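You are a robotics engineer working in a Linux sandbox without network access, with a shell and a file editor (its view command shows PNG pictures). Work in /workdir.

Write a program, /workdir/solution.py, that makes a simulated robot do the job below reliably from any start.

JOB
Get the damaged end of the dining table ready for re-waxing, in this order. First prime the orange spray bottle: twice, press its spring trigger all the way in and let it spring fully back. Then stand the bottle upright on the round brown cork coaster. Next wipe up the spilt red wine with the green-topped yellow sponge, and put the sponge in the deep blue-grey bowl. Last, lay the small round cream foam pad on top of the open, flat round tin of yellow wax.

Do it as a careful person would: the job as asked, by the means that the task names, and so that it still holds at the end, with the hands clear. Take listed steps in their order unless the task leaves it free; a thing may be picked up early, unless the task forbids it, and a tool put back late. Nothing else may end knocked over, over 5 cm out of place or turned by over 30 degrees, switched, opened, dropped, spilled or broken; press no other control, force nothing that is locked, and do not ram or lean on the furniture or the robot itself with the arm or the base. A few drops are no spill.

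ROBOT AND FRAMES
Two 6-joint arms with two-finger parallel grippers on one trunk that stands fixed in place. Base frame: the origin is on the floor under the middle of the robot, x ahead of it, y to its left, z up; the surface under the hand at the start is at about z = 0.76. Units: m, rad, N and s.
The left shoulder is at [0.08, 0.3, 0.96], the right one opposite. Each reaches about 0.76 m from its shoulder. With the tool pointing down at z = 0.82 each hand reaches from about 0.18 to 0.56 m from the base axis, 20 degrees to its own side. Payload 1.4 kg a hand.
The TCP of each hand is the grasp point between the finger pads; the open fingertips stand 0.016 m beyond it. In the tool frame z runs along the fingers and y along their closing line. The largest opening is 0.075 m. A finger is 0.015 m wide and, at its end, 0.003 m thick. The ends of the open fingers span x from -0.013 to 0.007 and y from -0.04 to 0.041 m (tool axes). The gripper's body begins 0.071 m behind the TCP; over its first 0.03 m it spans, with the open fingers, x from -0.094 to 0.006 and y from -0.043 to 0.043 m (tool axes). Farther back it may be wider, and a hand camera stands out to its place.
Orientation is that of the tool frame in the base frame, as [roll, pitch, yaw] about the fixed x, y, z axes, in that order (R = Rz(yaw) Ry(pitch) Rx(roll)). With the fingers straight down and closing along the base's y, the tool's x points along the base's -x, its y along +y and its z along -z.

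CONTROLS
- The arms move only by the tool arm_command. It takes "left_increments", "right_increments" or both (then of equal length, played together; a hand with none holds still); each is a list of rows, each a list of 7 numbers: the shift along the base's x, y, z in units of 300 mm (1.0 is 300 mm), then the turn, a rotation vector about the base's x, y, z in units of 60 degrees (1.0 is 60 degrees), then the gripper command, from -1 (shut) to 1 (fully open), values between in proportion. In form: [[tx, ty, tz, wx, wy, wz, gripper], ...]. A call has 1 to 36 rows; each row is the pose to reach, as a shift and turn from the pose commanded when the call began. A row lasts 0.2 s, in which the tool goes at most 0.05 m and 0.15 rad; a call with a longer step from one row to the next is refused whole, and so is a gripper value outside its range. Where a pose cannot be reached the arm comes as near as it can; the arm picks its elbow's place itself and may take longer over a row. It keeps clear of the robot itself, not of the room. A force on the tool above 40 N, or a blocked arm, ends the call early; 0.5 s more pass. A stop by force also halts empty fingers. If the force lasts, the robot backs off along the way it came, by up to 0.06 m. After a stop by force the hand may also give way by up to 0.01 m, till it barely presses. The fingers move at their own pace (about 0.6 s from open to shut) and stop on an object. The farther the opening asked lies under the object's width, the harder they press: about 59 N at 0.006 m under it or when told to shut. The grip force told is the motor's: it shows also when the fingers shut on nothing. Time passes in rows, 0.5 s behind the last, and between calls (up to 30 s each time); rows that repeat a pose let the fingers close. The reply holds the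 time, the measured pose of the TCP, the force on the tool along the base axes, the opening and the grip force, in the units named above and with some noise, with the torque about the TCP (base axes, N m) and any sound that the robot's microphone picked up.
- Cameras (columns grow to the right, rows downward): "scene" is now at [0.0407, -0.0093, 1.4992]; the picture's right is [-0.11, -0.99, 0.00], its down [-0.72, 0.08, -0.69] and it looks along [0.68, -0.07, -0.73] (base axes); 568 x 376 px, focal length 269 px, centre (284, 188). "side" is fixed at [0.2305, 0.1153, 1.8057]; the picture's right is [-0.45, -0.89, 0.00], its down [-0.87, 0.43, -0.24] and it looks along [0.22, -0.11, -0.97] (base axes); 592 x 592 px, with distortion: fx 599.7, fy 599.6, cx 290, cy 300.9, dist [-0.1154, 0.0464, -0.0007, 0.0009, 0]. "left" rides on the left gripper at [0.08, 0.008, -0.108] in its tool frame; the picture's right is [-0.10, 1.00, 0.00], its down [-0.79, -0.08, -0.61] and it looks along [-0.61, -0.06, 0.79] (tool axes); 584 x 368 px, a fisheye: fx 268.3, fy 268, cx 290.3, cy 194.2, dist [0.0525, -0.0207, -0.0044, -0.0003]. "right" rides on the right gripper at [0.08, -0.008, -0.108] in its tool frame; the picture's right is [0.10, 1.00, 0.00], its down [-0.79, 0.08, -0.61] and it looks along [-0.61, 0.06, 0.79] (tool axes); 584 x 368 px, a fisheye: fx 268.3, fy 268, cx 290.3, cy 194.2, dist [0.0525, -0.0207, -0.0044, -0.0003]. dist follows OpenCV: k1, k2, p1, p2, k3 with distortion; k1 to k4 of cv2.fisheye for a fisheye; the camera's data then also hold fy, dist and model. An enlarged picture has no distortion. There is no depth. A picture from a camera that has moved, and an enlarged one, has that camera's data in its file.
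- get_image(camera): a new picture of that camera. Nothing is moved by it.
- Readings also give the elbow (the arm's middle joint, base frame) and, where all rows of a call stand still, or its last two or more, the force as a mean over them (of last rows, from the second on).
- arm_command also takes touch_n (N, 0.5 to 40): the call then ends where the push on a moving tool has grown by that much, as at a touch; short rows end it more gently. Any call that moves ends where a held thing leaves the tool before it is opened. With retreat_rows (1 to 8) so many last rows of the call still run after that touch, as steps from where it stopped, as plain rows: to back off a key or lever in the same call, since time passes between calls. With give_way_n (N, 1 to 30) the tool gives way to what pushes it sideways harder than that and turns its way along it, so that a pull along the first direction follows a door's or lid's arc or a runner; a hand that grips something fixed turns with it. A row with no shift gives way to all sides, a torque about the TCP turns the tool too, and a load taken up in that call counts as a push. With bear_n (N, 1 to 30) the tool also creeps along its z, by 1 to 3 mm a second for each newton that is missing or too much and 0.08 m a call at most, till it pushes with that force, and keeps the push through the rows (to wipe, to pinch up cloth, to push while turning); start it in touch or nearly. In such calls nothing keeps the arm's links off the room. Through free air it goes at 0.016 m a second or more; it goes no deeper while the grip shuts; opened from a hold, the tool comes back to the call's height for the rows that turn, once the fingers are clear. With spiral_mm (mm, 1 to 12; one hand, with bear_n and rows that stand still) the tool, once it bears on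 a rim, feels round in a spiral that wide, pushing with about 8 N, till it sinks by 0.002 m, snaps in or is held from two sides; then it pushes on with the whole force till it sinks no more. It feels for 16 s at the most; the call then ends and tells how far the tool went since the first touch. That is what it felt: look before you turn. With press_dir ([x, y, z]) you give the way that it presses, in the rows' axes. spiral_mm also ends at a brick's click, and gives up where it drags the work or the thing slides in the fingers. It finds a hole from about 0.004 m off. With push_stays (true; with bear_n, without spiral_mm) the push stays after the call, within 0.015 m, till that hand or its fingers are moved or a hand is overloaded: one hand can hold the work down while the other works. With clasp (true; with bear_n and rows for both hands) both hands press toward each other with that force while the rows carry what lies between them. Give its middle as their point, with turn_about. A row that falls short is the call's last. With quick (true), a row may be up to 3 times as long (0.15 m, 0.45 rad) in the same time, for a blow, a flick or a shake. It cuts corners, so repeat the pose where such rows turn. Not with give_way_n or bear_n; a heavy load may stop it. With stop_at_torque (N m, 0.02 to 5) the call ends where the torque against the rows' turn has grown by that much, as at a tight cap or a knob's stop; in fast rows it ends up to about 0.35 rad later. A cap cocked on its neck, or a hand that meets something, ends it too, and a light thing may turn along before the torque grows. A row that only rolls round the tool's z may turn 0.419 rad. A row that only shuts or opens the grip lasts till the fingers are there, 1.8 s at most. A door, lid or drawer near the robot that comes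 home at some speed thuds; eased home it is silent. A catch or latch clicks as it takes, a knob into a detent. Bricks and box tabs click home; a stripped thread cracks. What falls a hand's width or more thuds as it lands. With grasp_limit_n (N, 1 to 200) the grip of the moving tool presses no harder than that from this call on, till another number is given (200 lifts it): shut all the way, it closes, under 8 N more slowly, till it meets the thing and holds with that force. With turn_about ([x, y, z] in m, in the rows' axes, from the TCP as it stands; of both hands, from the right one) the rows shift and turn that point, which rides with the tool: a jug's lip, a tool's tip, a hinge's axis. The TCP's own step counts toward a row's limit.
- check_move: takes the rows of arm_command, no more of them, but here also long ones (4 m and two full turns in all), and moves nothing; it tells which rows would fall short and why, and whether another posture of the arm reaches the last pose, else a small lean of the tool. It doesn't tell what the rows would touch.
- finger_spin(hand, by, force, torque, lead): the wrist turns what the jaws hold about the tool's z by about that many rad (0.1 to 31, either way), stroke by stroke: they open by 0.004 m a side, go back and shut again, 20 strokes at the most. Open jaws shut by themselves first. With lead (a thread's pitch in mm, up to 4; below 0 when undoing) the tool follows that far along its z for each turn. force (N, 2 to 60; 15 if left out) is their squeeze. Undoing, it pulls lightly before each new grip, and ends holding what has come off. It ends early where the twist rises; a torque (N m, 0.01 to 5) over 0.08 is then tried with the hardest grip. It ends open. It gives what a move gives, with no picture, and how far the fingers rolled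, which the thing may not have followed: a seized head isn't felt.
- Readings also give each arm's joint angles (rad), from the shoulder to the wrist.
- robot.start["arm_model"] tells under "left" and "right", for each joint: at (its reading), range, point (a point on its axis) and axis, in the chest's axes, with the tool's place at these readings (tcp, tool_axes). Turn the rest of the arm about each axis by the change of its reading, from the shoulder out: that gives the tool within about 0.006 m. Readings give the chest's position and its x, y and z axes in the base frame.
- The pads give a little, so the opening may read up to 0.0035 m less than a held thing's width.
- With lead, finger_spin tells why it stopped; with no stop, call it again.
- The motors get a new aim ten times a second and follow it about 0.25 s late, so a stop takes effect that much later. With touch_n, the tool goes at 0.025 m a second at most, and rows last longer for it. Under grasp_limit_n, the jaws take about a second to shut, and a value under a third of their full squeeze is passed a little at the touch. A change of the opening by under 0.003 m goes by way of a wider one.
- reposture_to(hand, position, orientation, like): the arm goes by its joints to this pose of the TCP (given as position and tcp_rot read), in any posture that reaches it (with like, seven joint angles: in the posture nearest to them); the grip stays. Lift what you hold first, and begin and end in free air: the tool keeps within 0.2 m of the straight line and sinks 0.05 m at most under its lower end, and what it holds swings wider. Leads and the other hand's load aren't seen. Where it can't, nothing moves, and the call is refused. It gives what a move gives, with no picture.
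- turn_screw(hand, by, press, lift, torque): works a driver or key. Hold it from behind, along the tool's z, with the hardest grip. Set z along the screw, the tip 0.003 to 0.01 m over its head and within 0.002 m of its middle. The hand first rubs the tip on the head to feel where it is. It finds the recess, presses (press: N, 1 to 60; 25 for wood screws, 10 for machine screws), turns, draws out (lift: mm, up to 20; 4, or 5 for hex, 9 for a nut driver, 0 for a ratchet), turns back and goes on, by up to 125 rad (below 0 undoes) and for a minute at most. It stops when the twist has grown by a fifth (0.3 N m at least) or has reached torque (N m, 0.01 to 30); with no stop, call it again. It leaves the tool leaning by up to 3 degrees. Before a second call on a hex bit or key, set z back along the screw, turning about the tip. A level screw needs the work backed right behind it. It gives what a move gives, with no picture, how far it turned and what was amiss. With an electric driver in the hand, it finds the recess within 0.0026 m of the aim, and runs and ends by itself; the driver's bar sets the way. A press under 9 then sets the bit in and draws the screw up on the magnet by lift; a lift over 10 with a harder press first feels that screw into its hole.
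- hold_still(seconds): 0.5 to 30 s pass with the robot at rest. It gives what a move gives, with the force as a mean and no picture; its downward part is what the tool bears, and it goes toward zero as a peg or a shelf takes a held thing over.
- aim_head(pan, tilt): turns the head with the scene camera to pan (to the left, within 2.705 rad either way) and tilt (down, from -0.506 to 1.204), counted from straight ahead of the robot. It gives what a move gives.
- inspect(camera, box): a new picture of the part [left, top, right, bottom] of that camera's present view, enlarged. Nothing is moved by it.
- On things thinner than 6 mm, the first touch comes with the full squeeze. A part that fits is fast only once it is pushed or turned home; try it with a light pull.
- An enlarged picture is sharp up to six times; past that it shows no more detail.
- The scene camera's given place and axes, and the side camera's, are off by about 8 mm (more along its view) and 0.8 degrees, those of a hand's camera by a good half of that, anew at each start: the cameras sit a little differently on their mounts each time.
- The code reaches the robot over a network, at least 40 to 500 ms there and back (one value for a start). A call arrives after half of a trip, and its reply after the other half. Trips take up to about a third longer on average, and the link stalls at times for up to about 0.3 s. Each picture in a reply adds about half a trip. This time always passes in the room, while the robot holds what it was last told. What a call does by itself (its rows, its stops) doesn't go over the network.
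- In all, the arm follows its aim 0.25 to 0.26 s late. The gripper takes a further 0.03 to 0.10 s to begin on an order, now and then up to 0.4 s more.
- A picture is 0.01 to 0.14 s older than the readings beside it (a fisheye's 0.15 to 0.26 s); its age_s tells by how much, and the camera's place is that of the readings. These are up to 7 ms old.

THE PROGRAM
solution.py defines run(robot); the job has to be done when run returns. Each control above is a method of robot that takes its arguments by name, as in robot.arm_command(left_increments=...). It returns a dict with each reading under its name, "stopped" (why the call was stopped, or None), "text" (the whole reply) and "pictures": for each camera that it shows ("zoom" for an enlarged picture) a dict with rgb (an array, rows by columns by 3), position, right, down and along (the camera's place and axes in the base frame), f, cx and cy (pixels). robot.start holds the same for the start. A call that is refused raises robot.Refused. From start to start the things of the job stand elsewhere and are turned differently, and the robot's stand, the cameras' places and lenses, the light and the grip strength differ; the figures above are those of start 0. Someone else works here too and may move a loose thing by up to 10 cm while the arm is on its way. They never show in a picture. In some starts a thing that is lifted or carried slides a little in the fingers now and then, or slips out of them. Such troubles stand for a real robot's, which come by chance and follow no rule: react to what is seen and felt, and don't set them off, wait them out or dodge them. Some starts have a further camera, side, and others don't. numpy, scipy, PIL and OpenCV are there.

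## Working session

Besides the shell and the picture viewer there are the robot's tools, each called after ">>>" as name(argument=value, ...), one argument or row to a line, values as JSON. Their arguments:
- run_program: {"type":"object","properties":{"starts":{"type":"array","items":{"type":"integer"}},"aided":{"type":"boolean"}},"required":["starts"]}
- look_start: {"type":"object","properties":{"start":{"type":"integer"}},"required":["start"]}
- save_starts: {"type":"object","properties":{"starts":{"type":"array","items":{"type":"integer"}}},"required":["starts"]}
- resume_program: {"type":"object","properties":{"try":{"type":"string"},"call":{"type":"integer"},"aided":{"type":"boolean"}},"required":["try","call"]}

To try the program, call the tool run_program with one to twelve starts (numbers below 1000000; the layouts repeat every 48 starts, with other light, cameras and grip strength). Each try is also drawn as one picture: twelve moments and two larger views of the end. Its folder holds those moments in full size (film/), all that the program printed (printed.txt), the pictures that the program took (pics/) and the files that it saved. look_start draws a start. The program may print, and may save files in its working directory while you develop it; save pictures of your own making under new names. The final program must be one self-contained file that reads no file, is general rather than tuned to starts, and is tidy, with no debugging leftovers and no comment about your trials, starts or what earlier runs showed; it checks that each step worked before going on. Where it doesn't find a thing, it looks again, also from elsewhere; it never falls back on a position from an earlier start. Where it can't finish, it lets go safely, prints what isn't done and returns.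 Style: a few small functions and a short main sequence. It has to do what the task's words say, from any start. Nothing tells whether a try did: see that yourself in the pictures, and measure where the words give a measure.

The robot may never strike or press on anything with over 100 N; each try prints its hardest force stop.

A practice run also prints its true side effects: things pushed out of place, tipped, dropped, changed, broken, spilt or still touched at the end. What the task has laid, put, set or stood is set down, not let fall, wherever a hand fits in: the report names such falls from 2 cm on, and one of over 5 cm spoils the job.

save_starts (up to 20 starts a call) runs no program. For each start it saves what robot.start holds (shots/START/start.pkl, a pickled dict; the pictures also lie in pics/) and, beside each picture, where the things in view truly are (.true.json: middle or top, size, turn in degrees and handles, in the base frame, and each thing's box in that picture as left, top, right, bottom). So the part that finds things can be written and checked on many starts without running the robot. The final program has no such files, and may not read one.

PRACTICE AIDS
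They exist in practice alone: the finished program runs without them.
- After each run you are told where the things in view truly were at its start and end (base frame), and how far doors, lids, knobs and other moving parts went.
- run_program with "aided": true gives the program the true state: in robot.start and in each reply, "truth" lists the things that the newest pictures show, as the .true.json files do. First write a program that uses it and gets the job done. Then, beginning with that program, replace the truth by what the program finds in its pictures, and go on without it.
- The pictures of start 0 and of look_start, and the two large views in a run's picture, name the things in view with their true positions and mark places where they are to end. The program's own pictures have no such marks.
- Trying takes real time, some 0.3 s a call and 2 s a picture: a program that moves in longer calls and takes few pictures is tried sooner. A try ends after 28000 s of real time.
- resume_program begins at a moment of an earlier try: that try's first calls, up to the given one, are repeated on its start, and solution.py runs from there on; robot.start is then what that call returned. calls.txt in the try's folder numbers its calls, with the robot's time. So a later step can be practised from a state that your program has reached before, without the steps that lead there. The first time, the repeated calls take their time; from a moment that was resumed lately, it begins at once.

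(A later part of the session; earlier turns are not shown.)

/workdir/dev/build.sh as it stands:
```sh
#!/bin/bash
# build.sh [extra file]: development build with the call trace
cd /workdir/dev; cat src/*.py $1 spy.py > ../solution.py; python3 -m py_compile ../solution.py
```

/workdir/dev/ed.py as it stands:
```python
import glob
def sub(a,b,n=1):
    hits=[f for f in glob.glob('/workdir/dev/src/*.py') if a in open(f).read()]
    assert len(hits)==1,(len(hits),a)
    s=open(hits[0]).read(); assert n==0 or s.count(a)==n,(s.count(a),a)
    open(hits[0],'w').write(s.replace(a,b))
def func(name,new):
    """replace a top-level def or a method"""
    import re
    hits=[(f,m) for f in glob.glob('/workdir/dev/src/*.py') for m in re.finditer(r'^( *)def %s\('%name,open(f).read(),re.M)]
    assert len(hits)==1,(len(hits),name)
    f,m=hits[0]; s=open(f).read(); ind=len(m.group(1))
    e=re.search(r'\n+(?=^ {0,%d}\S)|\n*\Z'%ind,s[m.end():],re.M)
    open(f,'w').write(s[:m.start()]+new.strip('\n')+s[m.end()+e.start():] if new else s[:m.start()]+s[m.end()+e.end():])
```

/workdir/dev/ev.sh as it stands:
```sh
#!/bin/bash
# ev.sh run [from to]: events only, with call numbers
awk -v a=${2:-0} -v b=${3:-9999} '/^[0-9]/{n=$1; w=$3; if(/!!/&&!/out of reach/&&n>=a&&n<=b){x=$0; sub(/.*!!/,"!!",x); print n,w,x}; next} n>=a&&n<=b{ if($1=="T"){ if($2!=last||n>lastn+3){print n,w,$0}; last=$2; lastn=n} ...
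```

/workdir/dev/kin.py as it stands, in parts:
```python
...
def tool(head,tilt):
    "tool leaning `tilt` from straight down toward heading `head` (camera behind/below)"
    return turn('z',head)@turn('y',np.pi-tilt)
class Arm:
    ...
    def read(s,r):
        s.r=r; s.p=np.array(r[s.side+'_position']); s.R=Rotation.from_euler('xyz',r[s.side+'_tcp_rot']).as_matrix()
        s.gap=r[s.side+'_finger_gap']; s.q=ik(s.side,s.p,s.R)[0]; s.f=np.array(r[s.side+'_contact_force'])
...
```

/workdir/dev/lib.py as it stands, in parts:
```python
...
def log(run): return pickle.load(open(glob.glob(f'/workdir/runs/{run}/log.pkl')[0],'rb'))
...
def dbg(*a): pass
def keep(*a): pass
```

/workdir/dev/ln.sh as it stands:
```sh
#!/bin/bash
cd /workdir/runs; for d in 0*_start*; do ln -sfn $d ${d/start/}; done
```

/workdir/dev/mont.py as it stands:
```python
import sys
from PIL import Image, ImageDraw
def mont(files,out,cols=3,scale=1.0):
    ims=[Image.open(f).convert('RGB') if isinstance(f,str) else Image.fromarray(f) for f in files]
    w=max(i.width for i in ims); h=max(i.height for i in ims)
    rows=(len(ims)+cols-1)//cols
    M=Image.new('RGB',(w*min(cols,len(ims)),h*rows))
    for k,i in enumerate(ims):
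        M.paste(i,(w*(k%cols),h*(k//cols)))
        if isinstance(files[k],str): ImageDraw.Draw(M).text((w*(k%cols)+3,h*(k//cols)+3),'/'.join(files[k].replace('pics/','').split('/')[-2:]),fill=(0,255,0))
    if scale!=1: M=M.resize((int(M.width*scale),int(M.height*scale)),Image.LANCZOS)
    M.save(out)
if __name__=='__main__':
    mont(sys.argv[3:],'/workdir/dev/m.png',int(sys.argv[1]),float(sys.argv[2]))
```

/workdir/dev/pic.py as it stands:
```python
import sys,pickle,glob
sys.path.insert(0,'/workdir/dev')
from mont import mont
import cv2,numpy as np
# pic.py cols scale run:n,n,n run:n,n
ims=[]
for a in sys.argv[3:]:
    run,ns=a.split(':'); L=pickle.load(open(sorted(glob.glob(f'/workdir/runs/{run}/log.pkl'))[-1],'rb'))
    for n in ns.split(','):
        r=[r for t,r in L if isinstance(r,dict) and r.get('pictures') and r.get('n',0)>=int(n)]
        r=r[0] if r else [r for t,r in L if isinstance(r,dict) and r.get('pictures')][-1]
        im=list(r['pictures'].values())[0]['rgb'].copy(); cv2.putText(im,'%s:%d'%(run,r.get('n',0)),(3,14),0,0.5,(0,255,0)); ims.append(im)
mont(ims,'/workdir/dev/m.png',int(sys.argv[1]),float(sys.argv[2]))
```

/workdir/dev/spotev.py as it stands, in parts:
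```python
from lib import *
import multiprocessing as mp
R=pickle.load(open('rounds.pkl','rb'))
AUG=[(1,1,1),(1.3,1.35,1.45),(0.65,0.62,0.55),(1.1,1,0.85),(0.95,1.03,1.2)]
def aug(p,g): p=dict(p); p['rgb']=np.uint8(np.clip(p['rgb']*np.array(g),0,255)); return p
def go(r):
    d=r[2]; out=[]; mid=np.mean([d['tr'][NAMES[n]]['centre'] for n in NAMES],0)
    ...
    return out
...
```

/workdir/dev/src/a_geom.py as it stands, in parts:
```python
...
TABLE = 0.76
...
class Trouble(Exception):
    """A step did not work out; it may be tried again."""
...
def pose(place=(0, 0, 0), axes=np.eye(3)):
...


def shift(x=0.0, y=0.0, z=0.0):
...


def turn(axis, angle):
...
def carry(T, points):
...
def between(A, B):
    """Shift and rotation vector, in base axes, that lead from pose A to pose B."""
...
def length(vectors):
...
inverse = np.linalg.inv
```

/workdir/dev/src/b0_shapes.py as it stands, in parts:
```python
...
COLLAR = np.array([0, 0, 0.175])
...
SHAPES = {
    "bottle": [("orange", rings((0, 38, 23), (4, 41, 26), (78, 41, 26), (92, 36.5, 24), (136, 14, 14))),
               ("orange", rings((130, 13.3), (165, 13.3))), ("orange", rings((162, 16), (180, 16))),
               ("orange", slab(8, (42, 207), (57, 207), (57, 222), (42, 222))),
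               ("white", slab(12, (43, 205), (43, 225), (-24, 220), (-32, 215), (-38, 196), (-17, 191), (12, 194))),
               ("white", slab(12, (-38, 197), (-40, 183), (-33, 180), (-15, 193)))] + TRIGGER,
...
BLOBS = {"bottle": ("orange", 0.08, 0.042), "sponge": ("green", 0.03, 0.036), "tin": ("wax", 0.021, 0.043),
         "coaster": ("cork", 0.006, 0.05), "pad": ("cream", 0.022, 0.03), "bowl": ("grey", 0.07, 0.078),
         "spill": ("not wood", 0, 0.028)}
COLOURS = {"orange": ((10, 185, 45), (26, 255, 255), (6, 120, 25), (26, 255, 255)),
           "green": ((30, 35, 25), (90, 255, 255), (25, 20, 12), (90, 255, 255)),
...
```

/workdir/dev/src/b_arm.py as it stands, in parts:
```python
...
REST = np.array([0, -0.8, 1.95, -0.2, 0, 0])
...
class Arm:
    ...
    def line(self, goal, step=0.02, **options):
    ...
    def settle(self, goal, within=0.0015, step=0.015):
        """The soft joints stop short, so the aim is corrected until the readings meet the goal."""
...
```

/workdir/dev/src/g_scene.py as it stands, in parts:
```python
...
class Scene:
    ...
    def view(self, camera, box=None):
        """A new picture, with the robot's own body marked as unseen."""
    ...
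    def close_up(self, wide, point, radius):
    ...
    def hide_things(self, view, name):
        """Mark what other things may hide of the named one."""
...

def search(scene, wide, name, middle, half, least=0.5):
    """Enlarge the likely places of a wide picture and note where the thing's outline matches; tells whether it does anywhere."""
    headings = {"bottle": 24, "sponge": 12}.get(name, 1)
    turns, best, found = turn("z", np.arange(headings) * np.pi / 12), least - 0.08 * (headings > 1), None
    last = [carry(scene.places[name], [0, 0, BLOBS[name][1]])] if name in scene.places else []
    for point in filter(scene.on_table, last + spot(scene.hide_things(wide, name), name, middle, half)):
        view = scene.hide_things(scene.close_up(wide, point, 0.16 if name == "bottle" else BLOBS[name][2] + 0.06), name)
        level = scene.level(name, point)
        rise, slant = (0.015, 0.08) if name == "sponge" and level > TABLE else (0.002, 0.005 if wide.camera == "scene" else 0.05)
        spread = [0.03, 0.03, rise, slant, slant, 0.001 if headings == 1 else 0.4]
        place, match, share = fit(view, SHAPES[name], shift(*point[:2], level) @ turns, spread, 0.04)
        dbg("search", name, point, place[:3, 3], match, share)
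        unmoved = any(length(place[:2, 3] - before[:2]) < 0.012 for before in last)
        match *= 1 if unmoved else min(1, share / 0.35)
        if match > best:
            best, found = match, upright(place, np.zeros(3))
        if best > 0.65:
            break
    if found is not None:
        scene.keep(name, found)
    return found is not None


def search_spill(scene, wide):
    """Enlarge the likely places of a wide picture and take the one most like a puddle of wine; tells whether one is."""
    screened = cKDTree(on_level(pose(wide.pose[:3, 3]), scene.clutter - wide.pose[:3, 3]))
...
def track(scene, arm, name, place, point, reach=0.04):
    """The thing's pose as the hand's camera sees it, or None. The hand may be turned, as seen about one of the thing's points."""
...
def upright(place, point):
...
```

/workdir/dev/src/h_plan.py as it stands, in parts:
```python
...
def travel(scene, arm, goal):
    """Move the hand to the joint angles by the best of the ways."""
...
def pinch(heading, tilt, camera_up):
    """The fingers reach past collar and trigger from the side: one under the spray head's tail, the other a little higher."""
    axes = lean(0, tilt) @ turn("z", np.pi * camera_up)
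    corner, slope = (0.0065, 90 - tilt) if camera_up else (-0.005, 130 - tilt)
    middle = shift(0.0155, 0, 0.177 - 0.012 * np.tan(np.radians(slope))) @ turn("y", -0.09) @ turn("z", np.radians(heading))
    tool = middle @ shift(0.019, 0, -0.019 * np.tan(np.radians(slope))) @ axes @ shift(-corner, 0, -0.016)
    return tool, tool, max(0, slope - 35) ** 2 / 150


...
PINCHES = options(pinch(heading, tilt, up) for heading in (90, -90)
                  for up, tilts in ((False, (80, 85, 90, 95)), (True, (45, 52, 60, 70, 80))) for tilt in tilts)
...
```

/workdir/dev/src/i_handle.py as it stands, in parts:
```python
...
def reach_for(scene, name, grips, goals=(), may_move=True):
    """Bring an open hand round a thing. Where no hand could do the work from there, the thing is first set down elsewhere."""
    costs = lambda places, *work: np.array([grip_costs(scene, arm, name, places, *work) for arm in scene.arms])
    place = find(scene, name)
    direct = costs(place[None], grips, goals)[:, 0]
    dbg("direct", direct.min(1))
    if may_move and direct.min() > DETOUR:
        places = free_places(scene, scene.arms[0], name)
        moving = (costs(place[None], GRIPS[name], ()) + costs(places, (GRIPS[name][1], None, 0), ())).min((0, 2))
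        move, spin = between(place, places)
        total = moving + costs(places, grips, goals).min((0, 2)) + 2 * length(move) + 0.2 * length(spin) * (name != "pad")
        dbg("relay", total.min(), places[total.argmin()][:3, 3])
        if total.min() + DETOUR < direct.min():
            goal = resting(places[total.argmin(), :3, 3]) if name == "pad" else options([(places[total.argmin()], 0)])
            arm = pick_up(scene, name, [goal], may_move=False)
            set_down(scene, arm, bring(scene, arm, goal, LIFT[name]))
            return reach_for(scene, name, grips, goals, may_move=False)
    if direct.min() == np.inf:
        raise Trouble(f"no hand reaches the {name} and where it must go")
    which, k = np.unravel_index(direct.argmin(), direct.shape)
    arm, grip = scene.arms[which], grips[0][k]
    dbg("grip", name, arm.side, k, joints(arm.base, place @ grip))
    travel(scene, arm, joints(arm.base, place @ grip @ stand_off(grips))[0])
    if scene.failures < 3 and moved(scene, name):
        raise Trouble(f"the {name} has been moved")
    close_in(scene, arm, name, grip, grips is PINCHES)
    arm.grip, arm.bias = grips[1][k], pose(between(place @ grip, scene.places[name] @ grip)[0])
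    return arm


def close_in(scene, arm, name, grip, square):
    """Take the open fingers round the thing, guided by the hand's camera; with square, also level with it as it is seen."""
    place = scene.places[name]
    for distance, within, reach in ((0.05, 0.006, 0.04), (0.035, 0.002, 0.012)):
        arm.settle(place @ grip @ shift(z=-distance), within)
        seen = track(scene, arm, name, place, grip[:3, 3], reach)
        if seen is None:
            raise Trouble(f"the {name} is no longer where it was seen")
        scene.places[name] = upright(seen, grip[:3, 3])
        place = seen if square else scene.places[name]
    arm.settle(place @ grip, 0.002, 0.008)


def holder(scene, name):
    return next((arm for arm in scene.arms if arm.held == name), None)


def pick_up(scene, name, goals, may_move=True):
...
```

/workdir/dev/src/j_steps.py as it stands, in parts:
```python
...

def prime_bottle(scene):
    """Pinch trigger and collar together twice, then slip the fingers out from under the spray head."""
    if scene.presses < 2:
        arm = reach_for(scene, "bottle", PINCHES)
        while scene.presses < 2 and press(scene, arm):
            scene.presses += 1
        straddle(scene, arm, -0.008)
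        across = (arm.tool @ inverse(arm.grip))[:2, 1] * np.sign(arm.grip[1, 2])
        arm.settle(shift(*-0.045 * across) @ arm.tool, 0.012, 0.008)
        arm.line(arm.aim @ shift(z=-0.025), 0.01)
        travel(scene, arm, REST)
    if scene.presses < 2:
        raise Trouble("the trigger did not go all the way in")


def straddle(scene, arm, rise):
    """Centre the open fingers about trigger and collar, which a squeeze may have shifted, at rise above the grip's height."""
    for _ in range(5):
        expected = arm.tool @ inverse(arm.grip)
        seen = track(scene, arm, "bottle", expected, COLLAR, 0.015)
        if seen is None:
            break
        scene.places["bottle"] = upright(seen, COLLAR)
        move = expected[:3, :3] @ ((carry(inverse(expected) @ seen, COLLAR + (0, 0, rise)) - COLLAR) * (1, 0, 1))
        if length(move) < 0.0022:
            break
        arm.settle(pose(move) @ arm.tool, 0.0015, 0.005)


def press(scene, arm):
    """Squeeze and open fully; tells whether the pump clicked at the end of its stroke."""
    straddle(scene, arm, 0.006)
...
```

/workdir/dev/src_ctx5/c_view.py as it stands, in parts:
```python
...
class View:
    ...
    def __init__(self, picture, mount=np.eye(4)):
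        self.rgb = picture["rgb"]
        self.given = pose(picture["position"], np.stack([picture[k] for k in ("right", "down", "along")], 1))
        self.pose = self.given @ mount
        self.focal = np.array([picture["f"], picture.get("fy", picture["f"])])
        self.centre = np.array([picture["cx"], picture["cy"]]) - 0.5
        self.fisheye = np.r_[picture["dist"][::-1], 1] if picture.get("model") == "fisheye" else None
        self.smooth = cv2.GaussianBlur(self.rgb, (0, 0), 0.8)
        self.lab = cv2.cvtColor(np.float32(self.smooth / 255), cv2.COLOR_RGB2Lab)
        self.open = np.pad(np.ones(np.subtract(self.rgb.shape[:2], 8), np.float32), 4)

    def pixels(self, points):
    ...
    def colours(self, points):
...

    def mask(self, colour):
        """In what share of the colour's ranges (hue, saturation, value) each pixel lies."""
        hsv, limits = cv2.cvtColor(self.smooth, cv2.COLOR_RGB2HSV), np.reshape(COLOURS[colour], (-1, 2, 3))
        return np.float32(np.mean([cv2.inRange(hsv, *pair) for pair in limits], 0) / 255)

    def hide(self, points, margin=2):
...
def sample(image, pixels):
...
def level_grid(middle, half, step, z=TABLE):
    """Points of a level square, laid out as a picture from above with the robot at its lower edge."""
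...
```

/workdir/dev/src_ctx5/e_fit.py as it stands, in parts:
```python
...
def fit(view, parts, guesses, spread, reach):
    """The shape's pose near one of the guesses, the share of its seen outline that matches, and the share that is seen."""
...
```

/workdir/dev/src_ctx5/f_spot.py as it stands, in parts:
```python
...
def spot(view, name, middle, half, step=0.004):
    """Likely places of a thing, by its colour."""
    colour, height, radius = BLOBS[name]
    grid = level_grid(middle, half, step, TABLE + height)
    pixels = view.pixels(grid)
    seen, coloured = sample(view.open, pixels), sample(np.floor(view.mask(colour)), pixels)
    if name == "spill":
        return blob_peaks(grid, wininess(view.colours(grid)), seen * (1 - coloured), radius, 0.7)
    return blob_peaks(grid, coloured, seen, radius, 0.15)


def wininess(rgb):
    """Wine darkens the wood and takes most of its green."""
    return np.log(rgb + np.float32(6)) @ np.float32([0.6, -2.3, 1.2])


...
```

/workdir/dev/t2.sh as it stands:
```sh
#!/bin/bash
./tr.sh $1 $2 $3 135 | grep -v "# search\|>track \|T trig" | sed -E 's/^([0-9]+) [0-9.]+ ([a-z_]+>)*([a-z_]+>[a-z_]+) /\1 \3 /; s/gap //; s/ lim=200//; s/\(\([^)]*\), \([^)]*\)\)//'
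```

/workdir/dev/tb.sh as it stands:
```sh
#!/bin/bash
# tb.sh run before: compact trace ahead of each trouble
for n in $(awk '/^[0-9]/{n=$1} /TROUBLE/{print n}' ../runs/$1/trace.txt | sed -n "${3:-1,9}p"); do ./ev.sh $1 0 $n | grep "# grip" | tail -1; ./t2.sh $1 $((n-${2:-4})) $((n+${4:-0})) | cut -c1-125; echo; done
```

```bash
cd /workdir/dev && cat > e1.py <<'E'
from ed import *
s=open('src/b0_shapes.py').read()
s=s[:s.index('COLOURS = ')]+'''GLARE = (0.7, (0, 0, 248), (180, 90, 255))
COLOURS = {"orange": [(1, (10, 185, 45), (26, 255, 255)), (0.5, (6, 120, 25), (28, 255, 255))],
           "green": [(1, (33, 35, 25), (90, 255, 255)), (0.6, (25, 20, 12), (95, 255, 255))],
           "wax": [(1, (16, 45, 140), (36, 215, 255)), (0.6, (15, 45, 50), (36, 245, 255)), GLARE],
           "cork": [(1, (11, 45, 110), (32, 185, 255)), (0.5, (9, 30, 70), (32, 205, 255))],
           "grey": [(1, (0, 0, 45), (180, 50, 245)), (1, (85, 15, 45), (135, 150, 255)), (0.7, (0, 0, 45), (180, 90, 255))],
           "cream": [(1, (0, 0, 170), (180, 80, 255)), (0.8, (11, 0, 110), (180, 150, 255)), (0.5, (0, 0, 110), (180, 150, 255))],
           "white": [(1, (0, 0, 90), (180, 105, 255))], "flank": [(1, (0, 0, 0), (180, 150, 255))],
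           "not wood": [(1, (14, 0, 0), (160, 255, 255))], "any": [(1, (0, 0, 0), (180, 255, 255))]}


'''
open('src/b0_shapes.py','w').write(s)
func('mask','''
    def mask(self, colour):
        """For each pixel, the weight of the colour's best range (hue, saturation, value) that it lies in."""
        return np.float32(np.max([weight / 255 * cv2.inRange(self.hsv, low, high) for weight, low, high in COLOURS[colour]], 0))
''')
sub('''        self.smooth = cv2.GaussianBlur(self.rgb, (0, 0), 0.8)
        self.lab = cv2.cvtColor(np.float32(self.smooth / 255), cv2.COLOR_RGB2Lab)
''','''        smooth = cv2.GaussianBlur(self.rgb, (0, 0), 0.8)
        self.hsv, self.lab = cv2.cvtColor(smooth, cv2.COLOR_RGB2HSV), cv2.cvtColor(np.float32(smooth / 255), cv2.COLOR_RGB2Lab)
''')
sub('sample(np.floor(view.mask(colour)), pixels)','sample(view.mask(colour) ** 2, pixels)')
E
python3 e1.py; python3 spotev.py; python3 trkev.py sponge,pad,tin,bowl | cut -c1-250
```

```text
bottle [[55, 0, 0, 0], [55, 0, 0, 0], [54, 1, 0, 0], [53, 2, 0, 0], [55, 0, 0, 0]] []
sponge [[55, 0, 0, 0], [55, 0, 0, 0], [55, 0, 0, 0], [55, 0, 0, 0], [49, 6, 0, 0]] []
tin [[51, 4, 0, 0], [40, 15, 0, 0], [43, 12, 0, 0], [51, 4, 0, 0], [50, 5, 0, 0]] []
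coaster [[22, 28, 3, 1], [16, 29, 6, 1], [30, 18, 1, 3], [27, 20, 3, 2], [21, 30, 3, 1]] [('155', 2), ('156', 2), ('156', 3), ('171', 0), ('171', 2), ('171', 3), ('189', 1), ('189', 4)]
pad [[54, 1, 0, 0], [40, 11, 4, 0], [54, 1, 0, 0], [43, 12, 0, 0], [54, 1, 0, 0]] []
bowl [[55, 0, 0, 0], [54, 0, 0, 0], [49, 4, 1, 1], [36, 14, 1, 4], [48, 2, 2, 2]] [('t32', 3), ('128', 2), ('128', 3), ('t97', 3), ('154', 4), ('166', 4), ('185', 3)]
('bowl', False) 22 low [0.74 0.84 0.86 0.9  0.92 0.94 0.95 0.95] median 0.96 false []
   changed []
('pad', False) 46 low [0.56 0.59 0.63 0.64 0.65 0.68 0.68 0.68] median 0.77 false []
   changed []
('sponge', False) 44 low [0.57 0.61 0.84 0.92 0.94 0.95 0.96 0.97] median 0.98 false []
   changed [('019_145', 120, 5), ('019_145', 125, 5)]
('tin', False) 23 low [0.88 0.94 0.94 0.94 0.95 0.96 0.96 0.97] median 0.97 false []
   changed [('019_145', 194, 5)]
```

```bash
cd /workdir/dev && cat > e1.py <<'E'
from ed import *
sub('(0.5, (9, 30, 70), (32, 205, 255))]','(0.5, (9, 30, 70), (32, 205, 255)), GLARE]')
sub('(0.7, (0, 0, 45), (180, 90, 255))],','(0.75, (0, 0, 45), (180, 90, 255)),\n                    (0.6, (10, 0, 30), (40, 140, 245))],')
func('search','''
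def search(scene, wide, name, middle, half, least=0.5):
    """Enlarge the likely places of a wide picture and note where the thing's outline matches; tells whether it does anywhere."""
    headings = {"bottle": 24, "sponge": 12}.get(name, 1)
    turns, best, found = turn("z", np.arange(headings) * np.pi / 12), least - 0.08 * (headings > 1), None
    last = [carry(scene.places[name], [0, 0, BLOBS[name][1]])] if name in scene.places else []
    for point in filter(scene.on_table, last + spot(scene.hide_things(wide, name), name, middle, half)):
        view = scene.hide_things(scene.close_up(wide, point, 0.16 if name == "bottle" else BLOBS[name][2] + 0.06), name)
        level = scene.level(name, point)
        rise, slant = (0.015, 0.08) if name == "sponge" and level > TABLE else (0.002, 0.005 if wide.camera == "scene" else 0.05)
        spread = [0.03, 0.03, rise, slant, slant, 0.001 if headings == 1 else 0.4]
        place, match, share = fit(view, SHAPES[name], shift(*point[:2], level) @ turns, spread, 0.04)
        dbg("search", name, point, place[:3, 3], match, share, speckled(view, carry(place, [0, 0, BLOBS[name][1]]), BLOBS[name][2]))
        unmoved = any(length(place[:2, 3] - before[:2]) < 0.012 for before in last)
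        match *= 1 if unmoved else min(1, share / 0.35)
        if name in SPECKLED and speckled(view, carry(place, [0, 0, BLOBS[name][1]]), BLOBS[name][2]) != SPECKLED[name]:
            match *= 0.55
        if match > best:
            best, found = match, upright(place, np.zeros(3))
        if best > 0.65:
            break
    if found is not None:
        scene.keep(name, found)
    return found is not None
''')
sub('''def wininess(rgb):''','''def speckled(view, middle, radius):
    """Whether a level disc has the fine specks of cork."""
    grid = level_grid(middle, radius, 0.001, middle[2])
    shade = cv2.GaussianBlur(np.log(view.colours(grid).sum(-1) + np.float32(30)), (0, 0), 0.7)
    seen = (sample(view.open, view.pixels(grid)) > 0.99) & (length(grid - middle) < radius - 0.007)
    return seen.any() and np.percentile(abs(shade - cv2.GaussianBlur(shade, (0, 0), 3))[seen], 60) > 0.014


def wininess(rgb):''')
sub('GLARE = (','SPECKLED = {"coaster": True, "tin": False, "pad": False}\nGLARE = (')
# pinch
func('close_in','''
def close_in(scene, arm, name, grip, square):
    """Take the open fingers round the thing, guided by the hand's camera; with square, also level with it as it is seen.

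    The hand is turned from where it is read, so shifts are made along the thing's axes as the head saw them."""
    place = known = scene.places[name]
    for distance, within, reach in ((0.05, 0.006, 0.04), (0.035, 0.002, 0.012)):
        arm.settle(place @ grip @ shift(z=-distance), within)
        seen = track(scene, arm, name, place, grip[:3, 3], reach)
        if seen is None:
            raise Trouble(f"the {name} is no longer where it was seen")
        place = seen if square else upright(seen, grip[:3, 3])
    move = known[:3, :3] @ place[:3, :3].T @ between(arm.tool, place @ grip)[0]
    goal = pose(arm.tool[:3, 3] + move, (place @ grip)[:3, :3])
    scene.places[name] = pose(between(known @ grip, goal)[0]) @ known
    arm.settle(goal, 0.002, 0.008)
''')
func('prime_bottle','''
def prime_bottle(scene):
    """Pinch trigger and collar together twice, then slip the fingers out the way they came."""
    if scene.presses < 2:
        arm = reach_for(scene, "bottle", PINCHES)
        while scene.presses < 2 and press(scene, arm):
            scene.presses += 1
        straddle(scene, arm, 0.001)
        arm.line(pose(-0.07 * (scene.places["bottle"] @ arm.grip)[:3, 2]) @ arm.aim, 0.008)
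        travel(scene, arm, REST)
    if scene.presses < 2:
        raise Trouble("the trigger did not go all the way in")
''')
func('straddle','''
def straddle(scene, arm, rise):
    """Centre the open fingers about trigger and collar, which a squeeze may have shifted, at rise above the grip's height."""
    for _ in range(3):
        expected, axes = arm.tool @ inverse(arm.grip), scene.places["bottle"][:3, :3]
        seen = track(scene, arm, "bottle", expected, COLLAR, 0.015)
        if seen is None:
            break
        off = carry(inverse(expected) @ seen, COLLAR) - COLLAR
        scene.places["bottle"] = pose(carry(expected, COLLAR) + axes @ (off - COLLAR), axes)
        move = axes @ (off[0], 0, off[2] + rise)
        dbg("straddle", off)
        if length(move) < 0.0025:
            break
        arm.settle(pose(move) @ arm.tool, 0.0015, 0.005)
''')
sub('shift(0.0155, 0, 0.177 - 0.012 * np.tan(np.radians(slope))) @ turn("y", -0.09)','shift(0.0145, 0, 0.177 - 0.012 * np.tan(np.radians(slope))) @ turn("y", -0.06)')
sub('shift(0.019, 0, -0.019 * np.tan','shift(0.017, 0, -0.017 * np.tan')
E
python3 e1.py; cat > t1x.py <<'E'
from lib import *
# clearance of the open fingers to the bottle for each pinch, with errors
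from scipy.spatial import ConvexHull
def finger(side,gap=0.075):
    P=[]
    for z in np.arange(16,-55,-1.):
        far=np.interp(z,[-54,16],[-64,-5]); th=np.interp(z,[-50,-12,16],[22,6.2,1.3])
        P+=[(x,side*(500*gap+y),z) for x in np.linspace(6.5,far,25) for y in (0,th*np.clip(1-(6.5-x)/(6.5-far)*0.0,0,1))]
    return np.array(P)/1000
H=[ConvexHull(p).equations for c,p in SHAPES['bottle']]
for k in range(9):
    g=PINCHES[0][k]; F=np.vstack([carry(g,finger(s)) for s in(1,-1)]); row=[]
    for e in ((0,0,0),(0,.005,0),(0,0,.005),(0,0,-.005)):
        d=[((F+e)@h[:,:3].T+h[:,3]).max(1).min()*1000 for h in H]; row.append('body %2.0f collar %2.0f head %2.0f trig %2.0f'%(d[0],min(d[1:3]),min(d[3:6]),min(d[6:])))
    print(k,' | '.join(row))
E
python3 t1x.py
```

```text
0 body  4 collar  7 head  3 trig  4 | body  5 collar  7 head  1 trig  4 | body  7 collar  6 head  0 trig  4 | body  2 collar  7 head  5 trig  6
1 body  6 collar  7 head  3 trig  4 | body  7 collar  6 head  1 trig  4 | body  9 collar  6 head  1 trig  5 | body  4 collar  7 head  5 trig  6
2 body  8 collar  6 head  3 trig  4 | body  8 collar  6 head  1 trig  4 | body 10 collar  6 head  1 trig  5 | body  6 collar  7 head  6 trig  6
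3 body  9 collar  6 head  4 trig  5 | body  9 collar  6 head  2 trig  5 | body 11 collar  6 head  2 trig  5 | body  7 collar  7 head  6 trig  6
4 body  8 collar  7 head  4 trig  4 | body  8 collar  7 head  2 trig  4 | body 10 collar  6 head  1 trig  5 | body  5 collar  7 head  7 trig  6
5 body 10 collar  6 head  4 trig  5 | body 10 collar  6 head  2 trig  4 | body 12 collar  6 head  1 trig  5 | body  8 collar  7 head  7 trig  6
6 body 11 collar  6 head  4 trig  5 | body 11 collar  6 head  3 trig  5 | body 14 collar  6 head  1 trig  5 | body  9 collar  6 head  7 trig  6
7 body 12 collar  6 head  4 trig  5 | body 11 collar  6 head  3 trig  5 | body 15 collar  6 head  1 trig  5 | body 10 collar  6 head  8 trig  5
8 body 12 collar  6 head  5 trig  5 | body 10 collar  6 head  4 trig  5 | body 14 collar  6 head  2 trig  5 | body 10 collar  6 head  9 trig  5
```

```bash
cd /workdir/dev && python3 -c "
from ed import *
sub('shift(0.0145, 0,','shift(0.015, 0,')" && python3 spotev.py && ./build.sh
```

```text
bottle [[55, 0, 0, 0], [55, 0, 0, 0], [54, 1, 0, 0], [53, 2, 0, 0], [55, 0, 0, 0]] []
sponge [[55, 0, 0, 0], [55, 0, 0, 0], [55, 0, 0, 0], [55, 0, 0, 0], [49, 6, 0, 0]] []
tin [[51, 4, 0, 0], [40, 15, 0, 0], [43, 12, 0, 0], [51, 4, 0, 0], [50, 5, 0, 0]] []
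coaster [[21, 31, 1, 2], [18, 36, 0, 0], [30, 18, 1, 3], [27, 20, 3, 2], [21, 31, 0, 1]] [('155', 2), ('156', 0), ('156', 2), ('156', 3), ('156', 4), ('171', 0), ('171', 2), ('171', 3)]
pad [[54, 1, 0, 0], [40, 11, 4, 0], [54, 1, 0, 0], [43, 12, 0, 0], [54, 1, 0, 0]] []
bowl [[55, 0, 0, 0], [53, 0, 0, 1], [48, 2, 2, 1], [41, 11, 0, 2], [46, 2, 2, 2]] [('154', 4), ('166', 1), ('166', 3), ('166', 4), ('185', 2), ('185', 3)]
```

>>> run_program(
  starts=[185,189,192,193,197,198],
  aided=true,
)

```text
start 185: the program ran to its end; ended at 733 s after 439 calls; force stops 2, the hardest at 45 N; side effects: none; picture: runs/026_start185/film.png
truly, at the start (base frame, m): small spray bottle trigger middle [0.171, 0.509, 0.94], turned to -0.0 degrees (shut 0.0, open 20.0); small spray bottle middle [0.2, 0.502, 0.872], turned -14.0 degrees; coaster top [0.327, 0.421, 0.766], turned 135.0 degrees; sponge middle [0.325, 0.161, 0.776]; slop bowl middle [0.499, 0.046, 0.803], turned 129.0 degrees; round foam wax pad middle [0.502, 0.29, 0.772]; furniture wax tin middle [0.497, 0.514, 0.771], turned 108.0 degrees; coaster middle [0.327, 0.421, 0.763], turned 135.0 degrees; pepper mill middle [0.576, 0.194, 0.85], turned -135.0 degrees; salt shaker middle [0.633, 0.223, 0.804], turned -135.0 degrees; soup spoon middle [0.622, 0.354, 0.769], turned -43.0 degrees; soup spoon middle [0.665, 0.396, 0.769], turned -45.0 degrees; wax tin lid middle [0.601, -0.064, 0.764], turned -135.0 degrees; dinner fork middle [0.708, 0.433, 0.767], turned -44.0 degrees; water jug middle [0.389, 0.686, 0.865], turned 65.0 degrees; dinner fork middle [0.737, 0.461, 0.767], turned -47.0 degrees
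truly, at the end (base frame, m): small spray bottle trigger middle [0.292, 0.442, 0.946], turned to -0.0 degrees (shut 0.0, open 20.0); small spray bottle middle [0.318, 0.425, 0.878], turned -33.0 degrees; coaster top [0.327, 0.421, 0.766], turned 135.0 degrees; sponge middle [0.498, 0.043, 0.797]; slop bowl middle [0.498, 0.046, 0.803], turned 129.0 degrees; round foam wax pad middle [0.495, 0.511, 0.792]; furniture wax tin middle [0.497, 0.514, 0.771], turned 108.0 degrees
truly, parts that move: small spray bottle trigger turns from 0 (shut) to 20 (open) degrees: -0 at the start, -0 to 20 on the way, -0 at the end; remote off button slides from 0 (shut) to 2 (open) mm: -0 at the start, -0 to -0 on the way, -0 at the end; remote dim button slides from 0 (shut) to 2 (open) mm: -0 at the start, -0 to -0 on the way, -0 at the end; remote on button slides from 0 (shut) to 2 (open) mm: -0 at the start, -0 to -0 on the way, -0 at the end
Trying to wipe up the wine: stopped in row 3 (left hand): the force on the tool passed its limit at 45 N (the readings are from after the stop); the commanded pose is now the measured one
Trying to wipe up the wine: stopped in row 5 (left hand): the force on the tool passed its limit at 40 N (the readings are from after the stop); the commanded pose is now the measured one
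Trying to lay the pad on the tin: the pad is no longer where it was seen
Trying to lay the pad on the tin: the pad is no longer where it was seen
Trying to lay the pad on the tin: the pad is no longer where it was seen
Trying to lay the pad on the tin: the pad is no longer where it was seen
The job is done.

start 189: the program ran to its end; ended at 612 s after 330 calls; force stops 0; side effects: none; picture: runs/026_start189/film.png
truly, at the start (base frame, m): small spray bottle trigger middle [0.375, 0.128, 0.94], turned to -0.0 degrees (shut 0.0, open 20.0); small spray bottle middle [0.384, 0.157, 0.872], turned 73.0 degrees; coaster top [0.602, 0.218, 0.766], turned 6.0 degrees; sponge middle [0.556, -0.099, 0.776]; slop bowl middle [0.447, -0.277, 0.803], turned 75.0 degrees; round foam wax pad middle [0.712, -0.193, 0.772]; furniture wax tin middle [0.612, 0.079, 0.771], turned 29.0 degrees; wax tin lid middle [0.48, -0.47, 0.764], turned 180.0 degrees; coaster middle [0.602, 0.218, 0.763], turned 6.0 degrees; pepper mill middle [0.645, -0.27, 0.85], turned -180.0 degrees; salt shaker middle [0.705, -0.29, 0.804], turned -180.0 degrees; butter dish lid middle [0.665, -0.45, 0.796], turned -90.0 degrees; butter dish middle [0.665, -0.45, 0.768], turned -90.0 degrees; soup spoon middle [0.79, -0.19, 0.769], turned -88.0 degrees; candle remote middle [0.8, -0.43, 0.764], turned -180.0 degrees
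truly, at the end (base frame, m): small spray bottle trigger middle [0.563, 0.223, 0.946], turned to -0.0 degrees (shut 0.0, open 20.0); small spray bottle middle [0.594, 0.222, 0.878], turned -1.0 degrees; coaster top [0.602, 0.218, 0.766], turned 6.0 degrees; sponge middle [0.446, -0.276, 0.796]; slop bowl middle [0.447, -0.277, 0.803], turned 75.0 degrees; round foam wax pad middle [0.61, 0.083, 0.792]; furniture wax tin middle [0.612, 0.079, 0.771], turned 29.0 degrees
truly, parts that move: small spray bottle trigger turns from 0 (shut) to 20 (open) degrees: -0 at the start, -0 to 20 on the way, -0 at the end; remote off button slides from 0 (shut) to 2 (open) mm: -0 at the start, -0 to -0 on the way, -0 at the end; remote dim button slides from 0 (shut) to 2 (open) mm: -0 at the start, -0 to -0 on the way, -0 at the end
The job is done.

start 192: the program ran to its end; ended at 602 s after 328 calls; force stops 0; side effects: none; picture: runs/026_start192/film.png
truly, at the start (base frame, m): small spray bottle trigger middle [0.501, 0.241, 0.94], turned to -0.0 degrees (shut 0.0, open 20.0); small spray bottle middle [0.49, 0.212, 0.872], turned -111.0 degrees; coaster top [0.619, 0.26, 0.766], turned -125.0 degrees; sponge middle [0.458, -0.098, 0.776]; slop bowl middle [0.447, -0.268, 0.803], turned -91.0 degrees; round foam wax pad middle [0.706, -0.13, 0.772]; furniture wax tin middle [0.695, 0.097, 0.771], turned -106.0 degrees; wax tin lid middle [0.48, -0.42, 0.764], turned 180.0 degrees; pepper mill middle [0.645, -0.22, 0.85], turned -180.0 degrees; butter dish lid middle [0.665, -0.4, 0.796], turned -90.0 degrees; butter dish middle [0.665, -0.4, 0.768], turned -90.0 degrees; salt shaker middle [0.705, -0.24, 0.804], turned -180.0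 degrees; coaster middle [0.619, 0.26, 0.763], turned -125.0 degrees; remote off button middle [0.8, -0.358, 0.77], slid to -0.0 (shut 0.0, open 0.002); remote dim button middle [0.8, -0.381, 0.77], slid to -0.0 (shut 0.0, open 0.002); candle remote middle [0.8, -0.38, 0.764], turned -180.0 degrees
truly, at the end (base frame, m): small spray bottle middle [0.621, 0.259, 0.878], turned -166.0 degrees; coaster top [0.619, 0.26, 0.766], turned -125.0 degrees; sponge middle [0.445, -0.268, 0.796]; slop bowl middle [0.447, -0.268, 0.803], turned -91.0 degrees; round foam wax pad middle [0.694, 0.1, 0.792]; furniture wax tin middle [0.695, 0.097, 0.771], turned -106.0 degrees
truly, parts that move: small spray bottle trigger turns from 0 (shut) to 20 (open) degrees: -0 at the start, -0 to 20 on the way, -0 at the end; remote off button slides from 0 (shut) to 2 (open) mm: -0 at the start, -0 to -0 on the way, -0 at the end; remote dim button slides from 0 (shut) to 2 (open) mm: -0 at the start, -0 to -0 on the way, -0 at the end
The job is done.

start 193: the program ran to its end; ended at 377 s after 249 calls; force stops 0; side effects: none; picture: runs/026_start193/film.png
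truly, at the start (base frame, m): small spray bottle trigger middle [0.368, -0.003, 0.94], turned to -0.0 degrees (shut 0.0, open 20.0); small spray bottle middle [0.394, -0.018, 0.872], turned -30.0 degrees; coaster top [0.586, 0.108, 0.766], turned -110.0 degrees; sponge middle [0.623, -0.035, 0.776]; slop bowl middle [0.655, -0.277, 0.803], turned -37.0 degrees; round foam wax pad middle [0.688, 0.028, 0.772]; furniture wax tin middle [0.752, 0.141, 0.771], turned -143.0 degrees; water jug middle [0.672, 0.332, 0.865], turned 65.0 degrees; coaster middle [0.586, 0.108, 0.763], turned -110.0 degrees
truly, at the end (base frame, m): small spray bottle trigger middle [0.547, 0.122, 0.946], turned to -0.0 degrees (shut 0.0, open 20.0); small spray bottle middle [0.577, 0.119, 0.878], turned -7.0 degrees; coaster top [0.586, 0.109, 0.766], turned -110.0 degrees; sponge middle [0.653, -0.273, 0.797]; slop bowl middle [0.658, -0.273, 0.803], turned -30.0 degrees; round foam wax pad middle [0.751, 0.138, 0.792]; furniture wax tin middle [0.752, 0.141, 0.771], turned -143.0 degrees
truly, parts that move: small spray bottle trigger turns from 0 (shut) to 20 (open) degrees: -0 at the start, -0 to 20 on the way, -0 at the end; remote off button slides from 0 (shut) to 2 (open) mm: -0 at the start, -0 to -0 on the way, -0 at the end
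Trying to put the sponge in the bowl: the sponge is not held well
The job is done.

start 197: the program ran to its end; ended at 416 s after 275 calls; force stops 0; side effects: none; picture: runs/026_start197/film.png
truly, at the start (base frame, m): small spray bottle trigger middle [0.436, 0.208, 0.94], turned to -0.0 degrees (shut 0.0, open 20.0); small spray bottle middle [0.456, 0.185, 0.872], turned -51.0 degrees; coaster top [0.719, 0.219, 0.766], turned -121.0 degrees; sponge middle [0.499, -0.095, 0.776]; slop bowl middle [0.478, -0.247, 0.803], turned 97.0 degrees; round foam wax pad middle [0.742, -0.141, 0.772]; furniture wax tin middle [0.679, 0.027, 0.771], turned -147.0 degrees; wax tin lid middle [0.53, -0.42, 0.764], turned 180.0 degrees; pepper mill middle [0.695, -0.22, 0.85], turned -180.0 degrees; butter dish lid middle [0.715, -0.4, 0.796], turned -90.0 degrees; butter dish middle [0.715, -0.4, 0.768], turned -90.0 degrees; coaster middle [0.719, 0.219, 0.763], turned -121.0 degrees; salt shaker middle [0.755, -0.24, 0.804], turned -180.0 degrees
truly, at the end (base frame, m): small spray bottle trigger middle [0.685, 0.236, 0.946], turned to -0.0 degrees (shut 0.0, open 20.0); small spray bottle middle [0.715, 0.228, 0.878], turned -16.0 degrees; coaster top [0.719, 0.219, 0.766], turned -121.0 degrees; sponge middle [0.483, -0.256, 0.799]; slop bowl middle [0.478, -0.247, 0.803], turned 97.0 degrees; round foam wax pad middle [0.674, 0.029, 0.792]; furniture wax tin middle [0.679, 0.027, 0.771], turned -147.0 degrees
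truly, parts that move: small spray bottle trigger turns from 0 (shut) to 20 (open) degrees: -0 at the start, -0 to 20 on the way, -0 at the end; remote off button slides from 0 (shut) to 2 (open) mm: -0 at the start, -0 to -0 on the way, -0 at the end; remote dim button slides from 0 (shut) to 2 (open) mm: -0 at the start, -0 to -0 on the way, -0 at the end; remote on button slides from 0 (shut) to 2 (open) mm: -0 at the start, -0 to -0 on the way, -0 at the end
The job is done.

start 198: the program ran to its end; ended at 428 s after 247 calls; force stops 0; side effects: none; picture: runs/026_start198/film.png
truly, at the start (base frame, m): small spray bottle trigger middle [0.395, 0.157, 0.94], turned to -0.0 degrees (shut 0.0, open 20.0); small spray bottle middle [0.426, 0.161, 0.872], turned 7.0 degrees; coaster top [0.581, 0.142, 0.766], turned 53.0 degrees; sponge middle [0.399, -0.066, 0.776]; slop bowl middle [0.412, -0.254, 0.803], turned 164.0 degrees; round foam wax pad middle [0.626, 0.011, 0.772]; furniture wax tin middle [0.748, 0.102, 0.771], turned -23.0 degrees; wax tin lid middle [0.43, -0.42, 0.764], turned 180.0 degrees; pepper mill middle [0.595, -0.22, 0.85], turned -180.0 degrees; butter dish lid middle [0.615, -0.4, 0.796], turned -90.0 degrees; butter dish middle [0.615, -0.4, 0.768], turned -90.0 degrees; coaster middle [0.581, 0.142, 0.763], turned 53.0 degrees; salt shaker middle [0.655, -0.24, 0.804], turned -180.0 degrees; candle remote middle [0.75, -0.38, 0.764], turned -180.0 degrees; soup spoon middle [0.74, -0.14, 0.769], turned -88.0 degrees; water jug middle [0.81, 0.26, 0.865], turned 20.0 degrees
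truly, at the end (base frame, m): small spray bottle trigger middle [0.541, 0.139, 0.946], turned to -0.0 degrees (shut 0.0, open 20.0); small spray bottle middle [0.572, 0.139, 0.878], turned 1.0 degrees; coaster top [0.581, 0.142, 0.766], turned 53.0 degrees; sponge middle [0.412, -0.255, 0.796]; slop bowl middle [0.412, -0.254, 0.803], turned 164.0 degrees; round foam wax pad middle [0.74, 0.107, 0.792]; furniture wax tin middle [0.748, 0.102, 0.771], turned -23.0 degrees
truly, parts that move: small spray bottle trigger turns from 0 (shut) to 20 (open) degrees: -0 at the start, -0 to 20 on the way, -0 at the end; remote off button slides from 0 (shut) to 2 (open) mm: -0 at the start, -0 to -0 on the way, -0 at the end; remote dim button slides from 0 (shut) to 2 (open) mm: -0 at the start, -0 to -0 on the way, -0 at the end
The job is done.
```

```bash
cd /workdir/dev && ./ln.sh; ./tb.sh 026_185 7 1,3 1 | cut -c1-120; ./tb.sh 026_193 4 1,1 2; grep -h "# cpu" ../runs/026_start*/trace.txt | tr '\n' ' '
```

```text
160 # grip sponge left 80 [[-.437 .276 2.365 .221 .212 .634]]
189 scrub>line L n4 d[. . 42.] p[.247 .254 .779] F[4.4 11.7 14.2] .0375/5.4 !! ["left hand out of reach, approache
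 # bring .752 [[-.249 .342 2.246 .304 .247 .767]] [-.003 -.006 -.007]
 # travel 0 1.317 -.002 .032
190 bring>travel L n25 d[124.1 -52.3 -18.1] p[.247 .254 .779] F[4.7 11.6 14.] .0375/5.7 !! ["left hand out of reac
 # wine left 975 1.0
 # bring .17 [[-.049 -.029 2.722 .337 .332 1.241]] [-.003 -.006 -.007]
 # travel 0 3.352 -.002 .032
194 bring>travel L n23 d[-120.4 65.1 13.3] p[.247 .254 .779] F[4.9 11.7 12.8] .0375/6.1 !! ["left hand out of reach, ap
 # scrub [.246 .271 .76] [.055 .054 .035] [-.035 -.065 .] [.065 .06 .]
195 wipe_spill>scrub L n36 d[56.3 -21.4 -41.1] p[.251 .26 .78] F[-1.3 1. 4.2] .0381/9.7 !! stopped in row 3 (left han
 T spo [.257, .26, .78] .804
 # TROUBLE stopped in row 3 (left hand): the force on the tool passed its limit at 45 N (the readings are from after the
 # bring 1.14 [[-.355 .239 2.424 .206 .22 .662]] [-.003 -.006 -.007]
 # travel 0 1.186 -.002 .033
196 bring>travel L n18 d[68.6 -67.3 21.8] p[.313 .188 .798] F[-3.9 .2 .8] .0381/9.0 
 T spo [.317, .186, .793] .813

208 # grip sponge left 73 [[-.439 .336 2.261 .408 .108 .665]]
224 pick_up>jaws L n2 d[. . .] p[.318 .181 .779] F[.3 1. 1.7] .0476/7.1 lim=10
225 pick_up>jaws L n2 d[. . .] p[.318 .181 .779] F[-.2 .2 1.3] .0476/6.8 lim=10
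227 pick_up>line L n3 d[-3.6 -7.2 17.4] p[.313 .176 .791] F[2.2 -1.6 -2.2] .0476/6.4 
 T spo [.316, .179, .787] .805
228 settle>line L n1 d[5.3 4.8 5.3] p[.313 .181 .795] F[1.7 -.5 -3.1] .0476/5.8 
 T spo [.315, .183, .791] .808
 # bring .522 [[-.344 -.031 2.718 .354 .143 .958]] [-.003 -.006 -.008]
 # travel 0 3.065 -.002 .022
229 bring>travel L n22 d[-97.4 66.9 .6] p[.222 .247 .799] F[1.4 -1.3 -1.1] .0476/5.9 
 T spo [.225, .248, .795] .813
 # scrub [.227 .25 .76] [.035 .035 .035] [-.015 -.045 .] [.045 .045 .]
230 wipe_spill>scrub L n36 d[-18.6 4.5 -41.7] p[.227 .237 .775] F[3.6 7.7 31.1] .0398/7.2 !! ["left hand out of reach
 T spo [.232, .242, .777] .798
231 wipe_spill>scrub L n20 d[15. -10. .] p[.228 .244 .777] F[.1 .2 4.7] .0403/8.9 !! stopped in row 5 (left hand): th
 T spo [.232, .246, .778] .797
 # TROUBLE stopped in row 5 (left hand): the force on the tool passed its limit at 40 N (the readings are from after the
 # bring 1.214 [[-.459 .337 2.266 .393 .096 .581]] [-.003 -.006 -.008]
 # travel 0 .736 -.002 .038
232 bring>travel L n15 d[89.7 -62.2 25.5] p[.319 .179 .8] F[-1.9 1.9 .6] .0403/8.1 
 T spo [.321, .181, .796] .813

295 # grip pad left 104 [[.004 .82 1.444 .84 -.171 -1.354]]
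 # moved pad [. . .]
303 settle>line L n1 d[-1.3 1.9 -.4] p[.498 .276 .832] F[-2.3 -.8 1.1] .0750/.0 
 # track pad [. -. .] [-. . -.] .0 .0
 # TROUBLE the pad is no longer where it was seen
306 withdraw>jaws L n2 d[. . .] p[.498 .276 .832] F[-3.5 -.6 .4] .0750/.1

136 # grip sponge right 7 [[.532 1.153 .921 .623 .082 -1.772]]
 # track bowl [-.001 -.003 -.003] [. -1. .] .963 .604
174 settle>line R n17 d[1.1 -2. -110.3] p[.654 -.278 .833] F[1.7 .2 3.3] .0223/6.1 
 T spo [.671, -.279, .815] .837
175 settle>line R n1 d[-3.2 .3 -7.8] p[.655 -.277 .832] F[2.8 . 6.6] .0223/6.0 
 T spo [.673, -.279, .816] .837
176 settle>line R n1 d[-4.4 -.6 -7.] p[.655 -.276 .831] F[-11.3 -2.5 4.8] .0223/6.4 
 T spo [.673, -.278, .815] .837
 T bowl [.654, -.277, .803] -37.0 1
177 settle>line R n1 d[-3.6 -1.6 -5.7] p[.654 -.276 .828] F[1.3 1.9 6.9] .0194/7.1 
 T spo [.671, -.276, .813] .834
 T bowl [.653, -.276, .804] -38.0 3
 # TROUBLE the sponge is not held well
178 withdraw>jaws R n2 d[-. . .] p[.647 -.275 .816] F[-4.3 1.7 2.5] .0749/.1
 T spo [.641, -.266, .817] .843
 T bowl [.638, -.267, .814] -31.0 24
179 withdraw>line R n9 d[-3.8 6.9 65.5] p[.639 -.275 .857] F[-.2 -1.3 -2.3] .0749/.0 
 T spo [.653, -.273, .797] .816
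 T bowl [.658, -.273, .803] -30.0 0
 # travel 28 4.775 .0 .004

   # cpu 156.619    # cpu 82.344    # cpu 73.72    # cpu 56.242    # cpu 63.749    # cpu 58.413 
```

```bash
cd /workdir/dev && grep -h "out of reach" ../runs/02[0-6]_start*/trace.txt | sed 's/.*!!//; s/[0-9.]\+/N/g; s/left/X/g; s/right/X/g' | cut -c1-260 | sort | uniq -c | sort -rn | head -8;  grep -c "out of reach" ../runs/02[0-6]_start*/trace.txt | grep -v ":0" | tr '\n' ' '; grep "out of reach" ../runs/026_185/trace.txt | cut -c1-330 | head -5; python3 trk.py 2 026_185:305; python3 pic.py 3 0.8 026_185:188,192 026_193:152,160,172,190
```

```text
     12   ["X hand out of reach, approached as far as the arm can: row N (row N: the arm would meet the robot's body; short by N m and N rad)"]
../runs/026_start185/trace.txt:12 176 296.6 achieve>wipe_spill>scrub L n36 d[-23.7 -11.4 -33.1] p[0.249 0.258 0.779] F[ 5.  10.1 10.6] gap 0.0378/6.8  !!  ["left hand out of reach, approached as far as the arm can: row 18 (row 18: the arm would meet the robot's body; short by 0.009 m and 0.0 rad)"]
177 297.5 achieve>wipe_spill>scrub L n32 d[20.  5.  0.] p[0.247 0.255 0.779] F[ 5.4 10.7 10.4] gap 0.0378/6.6  !!  ["left hand out of reach, approached as far as the arm can: row 1 (row 1: the arm would meet the robot's body; short by 0.005 m and 0.0 rad)"]
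179 298.5 wipe_spill>scrub>line L n3 d[ 0. -0. 38.] p[0.247 0.255 0.779] F[ 6.2 10.8 10.8] gap 0.0378/6.3  !!  ["left hand out of reach, approached as far as the arm can: row 1 (row 1: the arm would meet the robot's body; short by 0.01 m and 0.0 rad)"]
180 300.3 step_aside>bring>travel L n25 d[115.1 -58.7 -17.9] p[0.247 0.255 0.779] F[ 5.3 11.1 10.6] gap 0.0375/6.4  !!  ["left hand out of reach, approached as far as the arm can: row 1 (row 1: the arm would meet the robot's body; short by 0.008 m and 0.07 rad)"]
184 303.8 scrub>bring>travel L n21 d[-120.4   58.6   13.1] p[0.247 0.254 0.779] F[ 5.5  9.7 10.4] gap 0.0378/6.5  !!  ["left hand out of reach, approached as far as the arm can: row 1 (row 1: the arm would meet the robot's body; short by 0.012 m and 0.035 rad)"]
```

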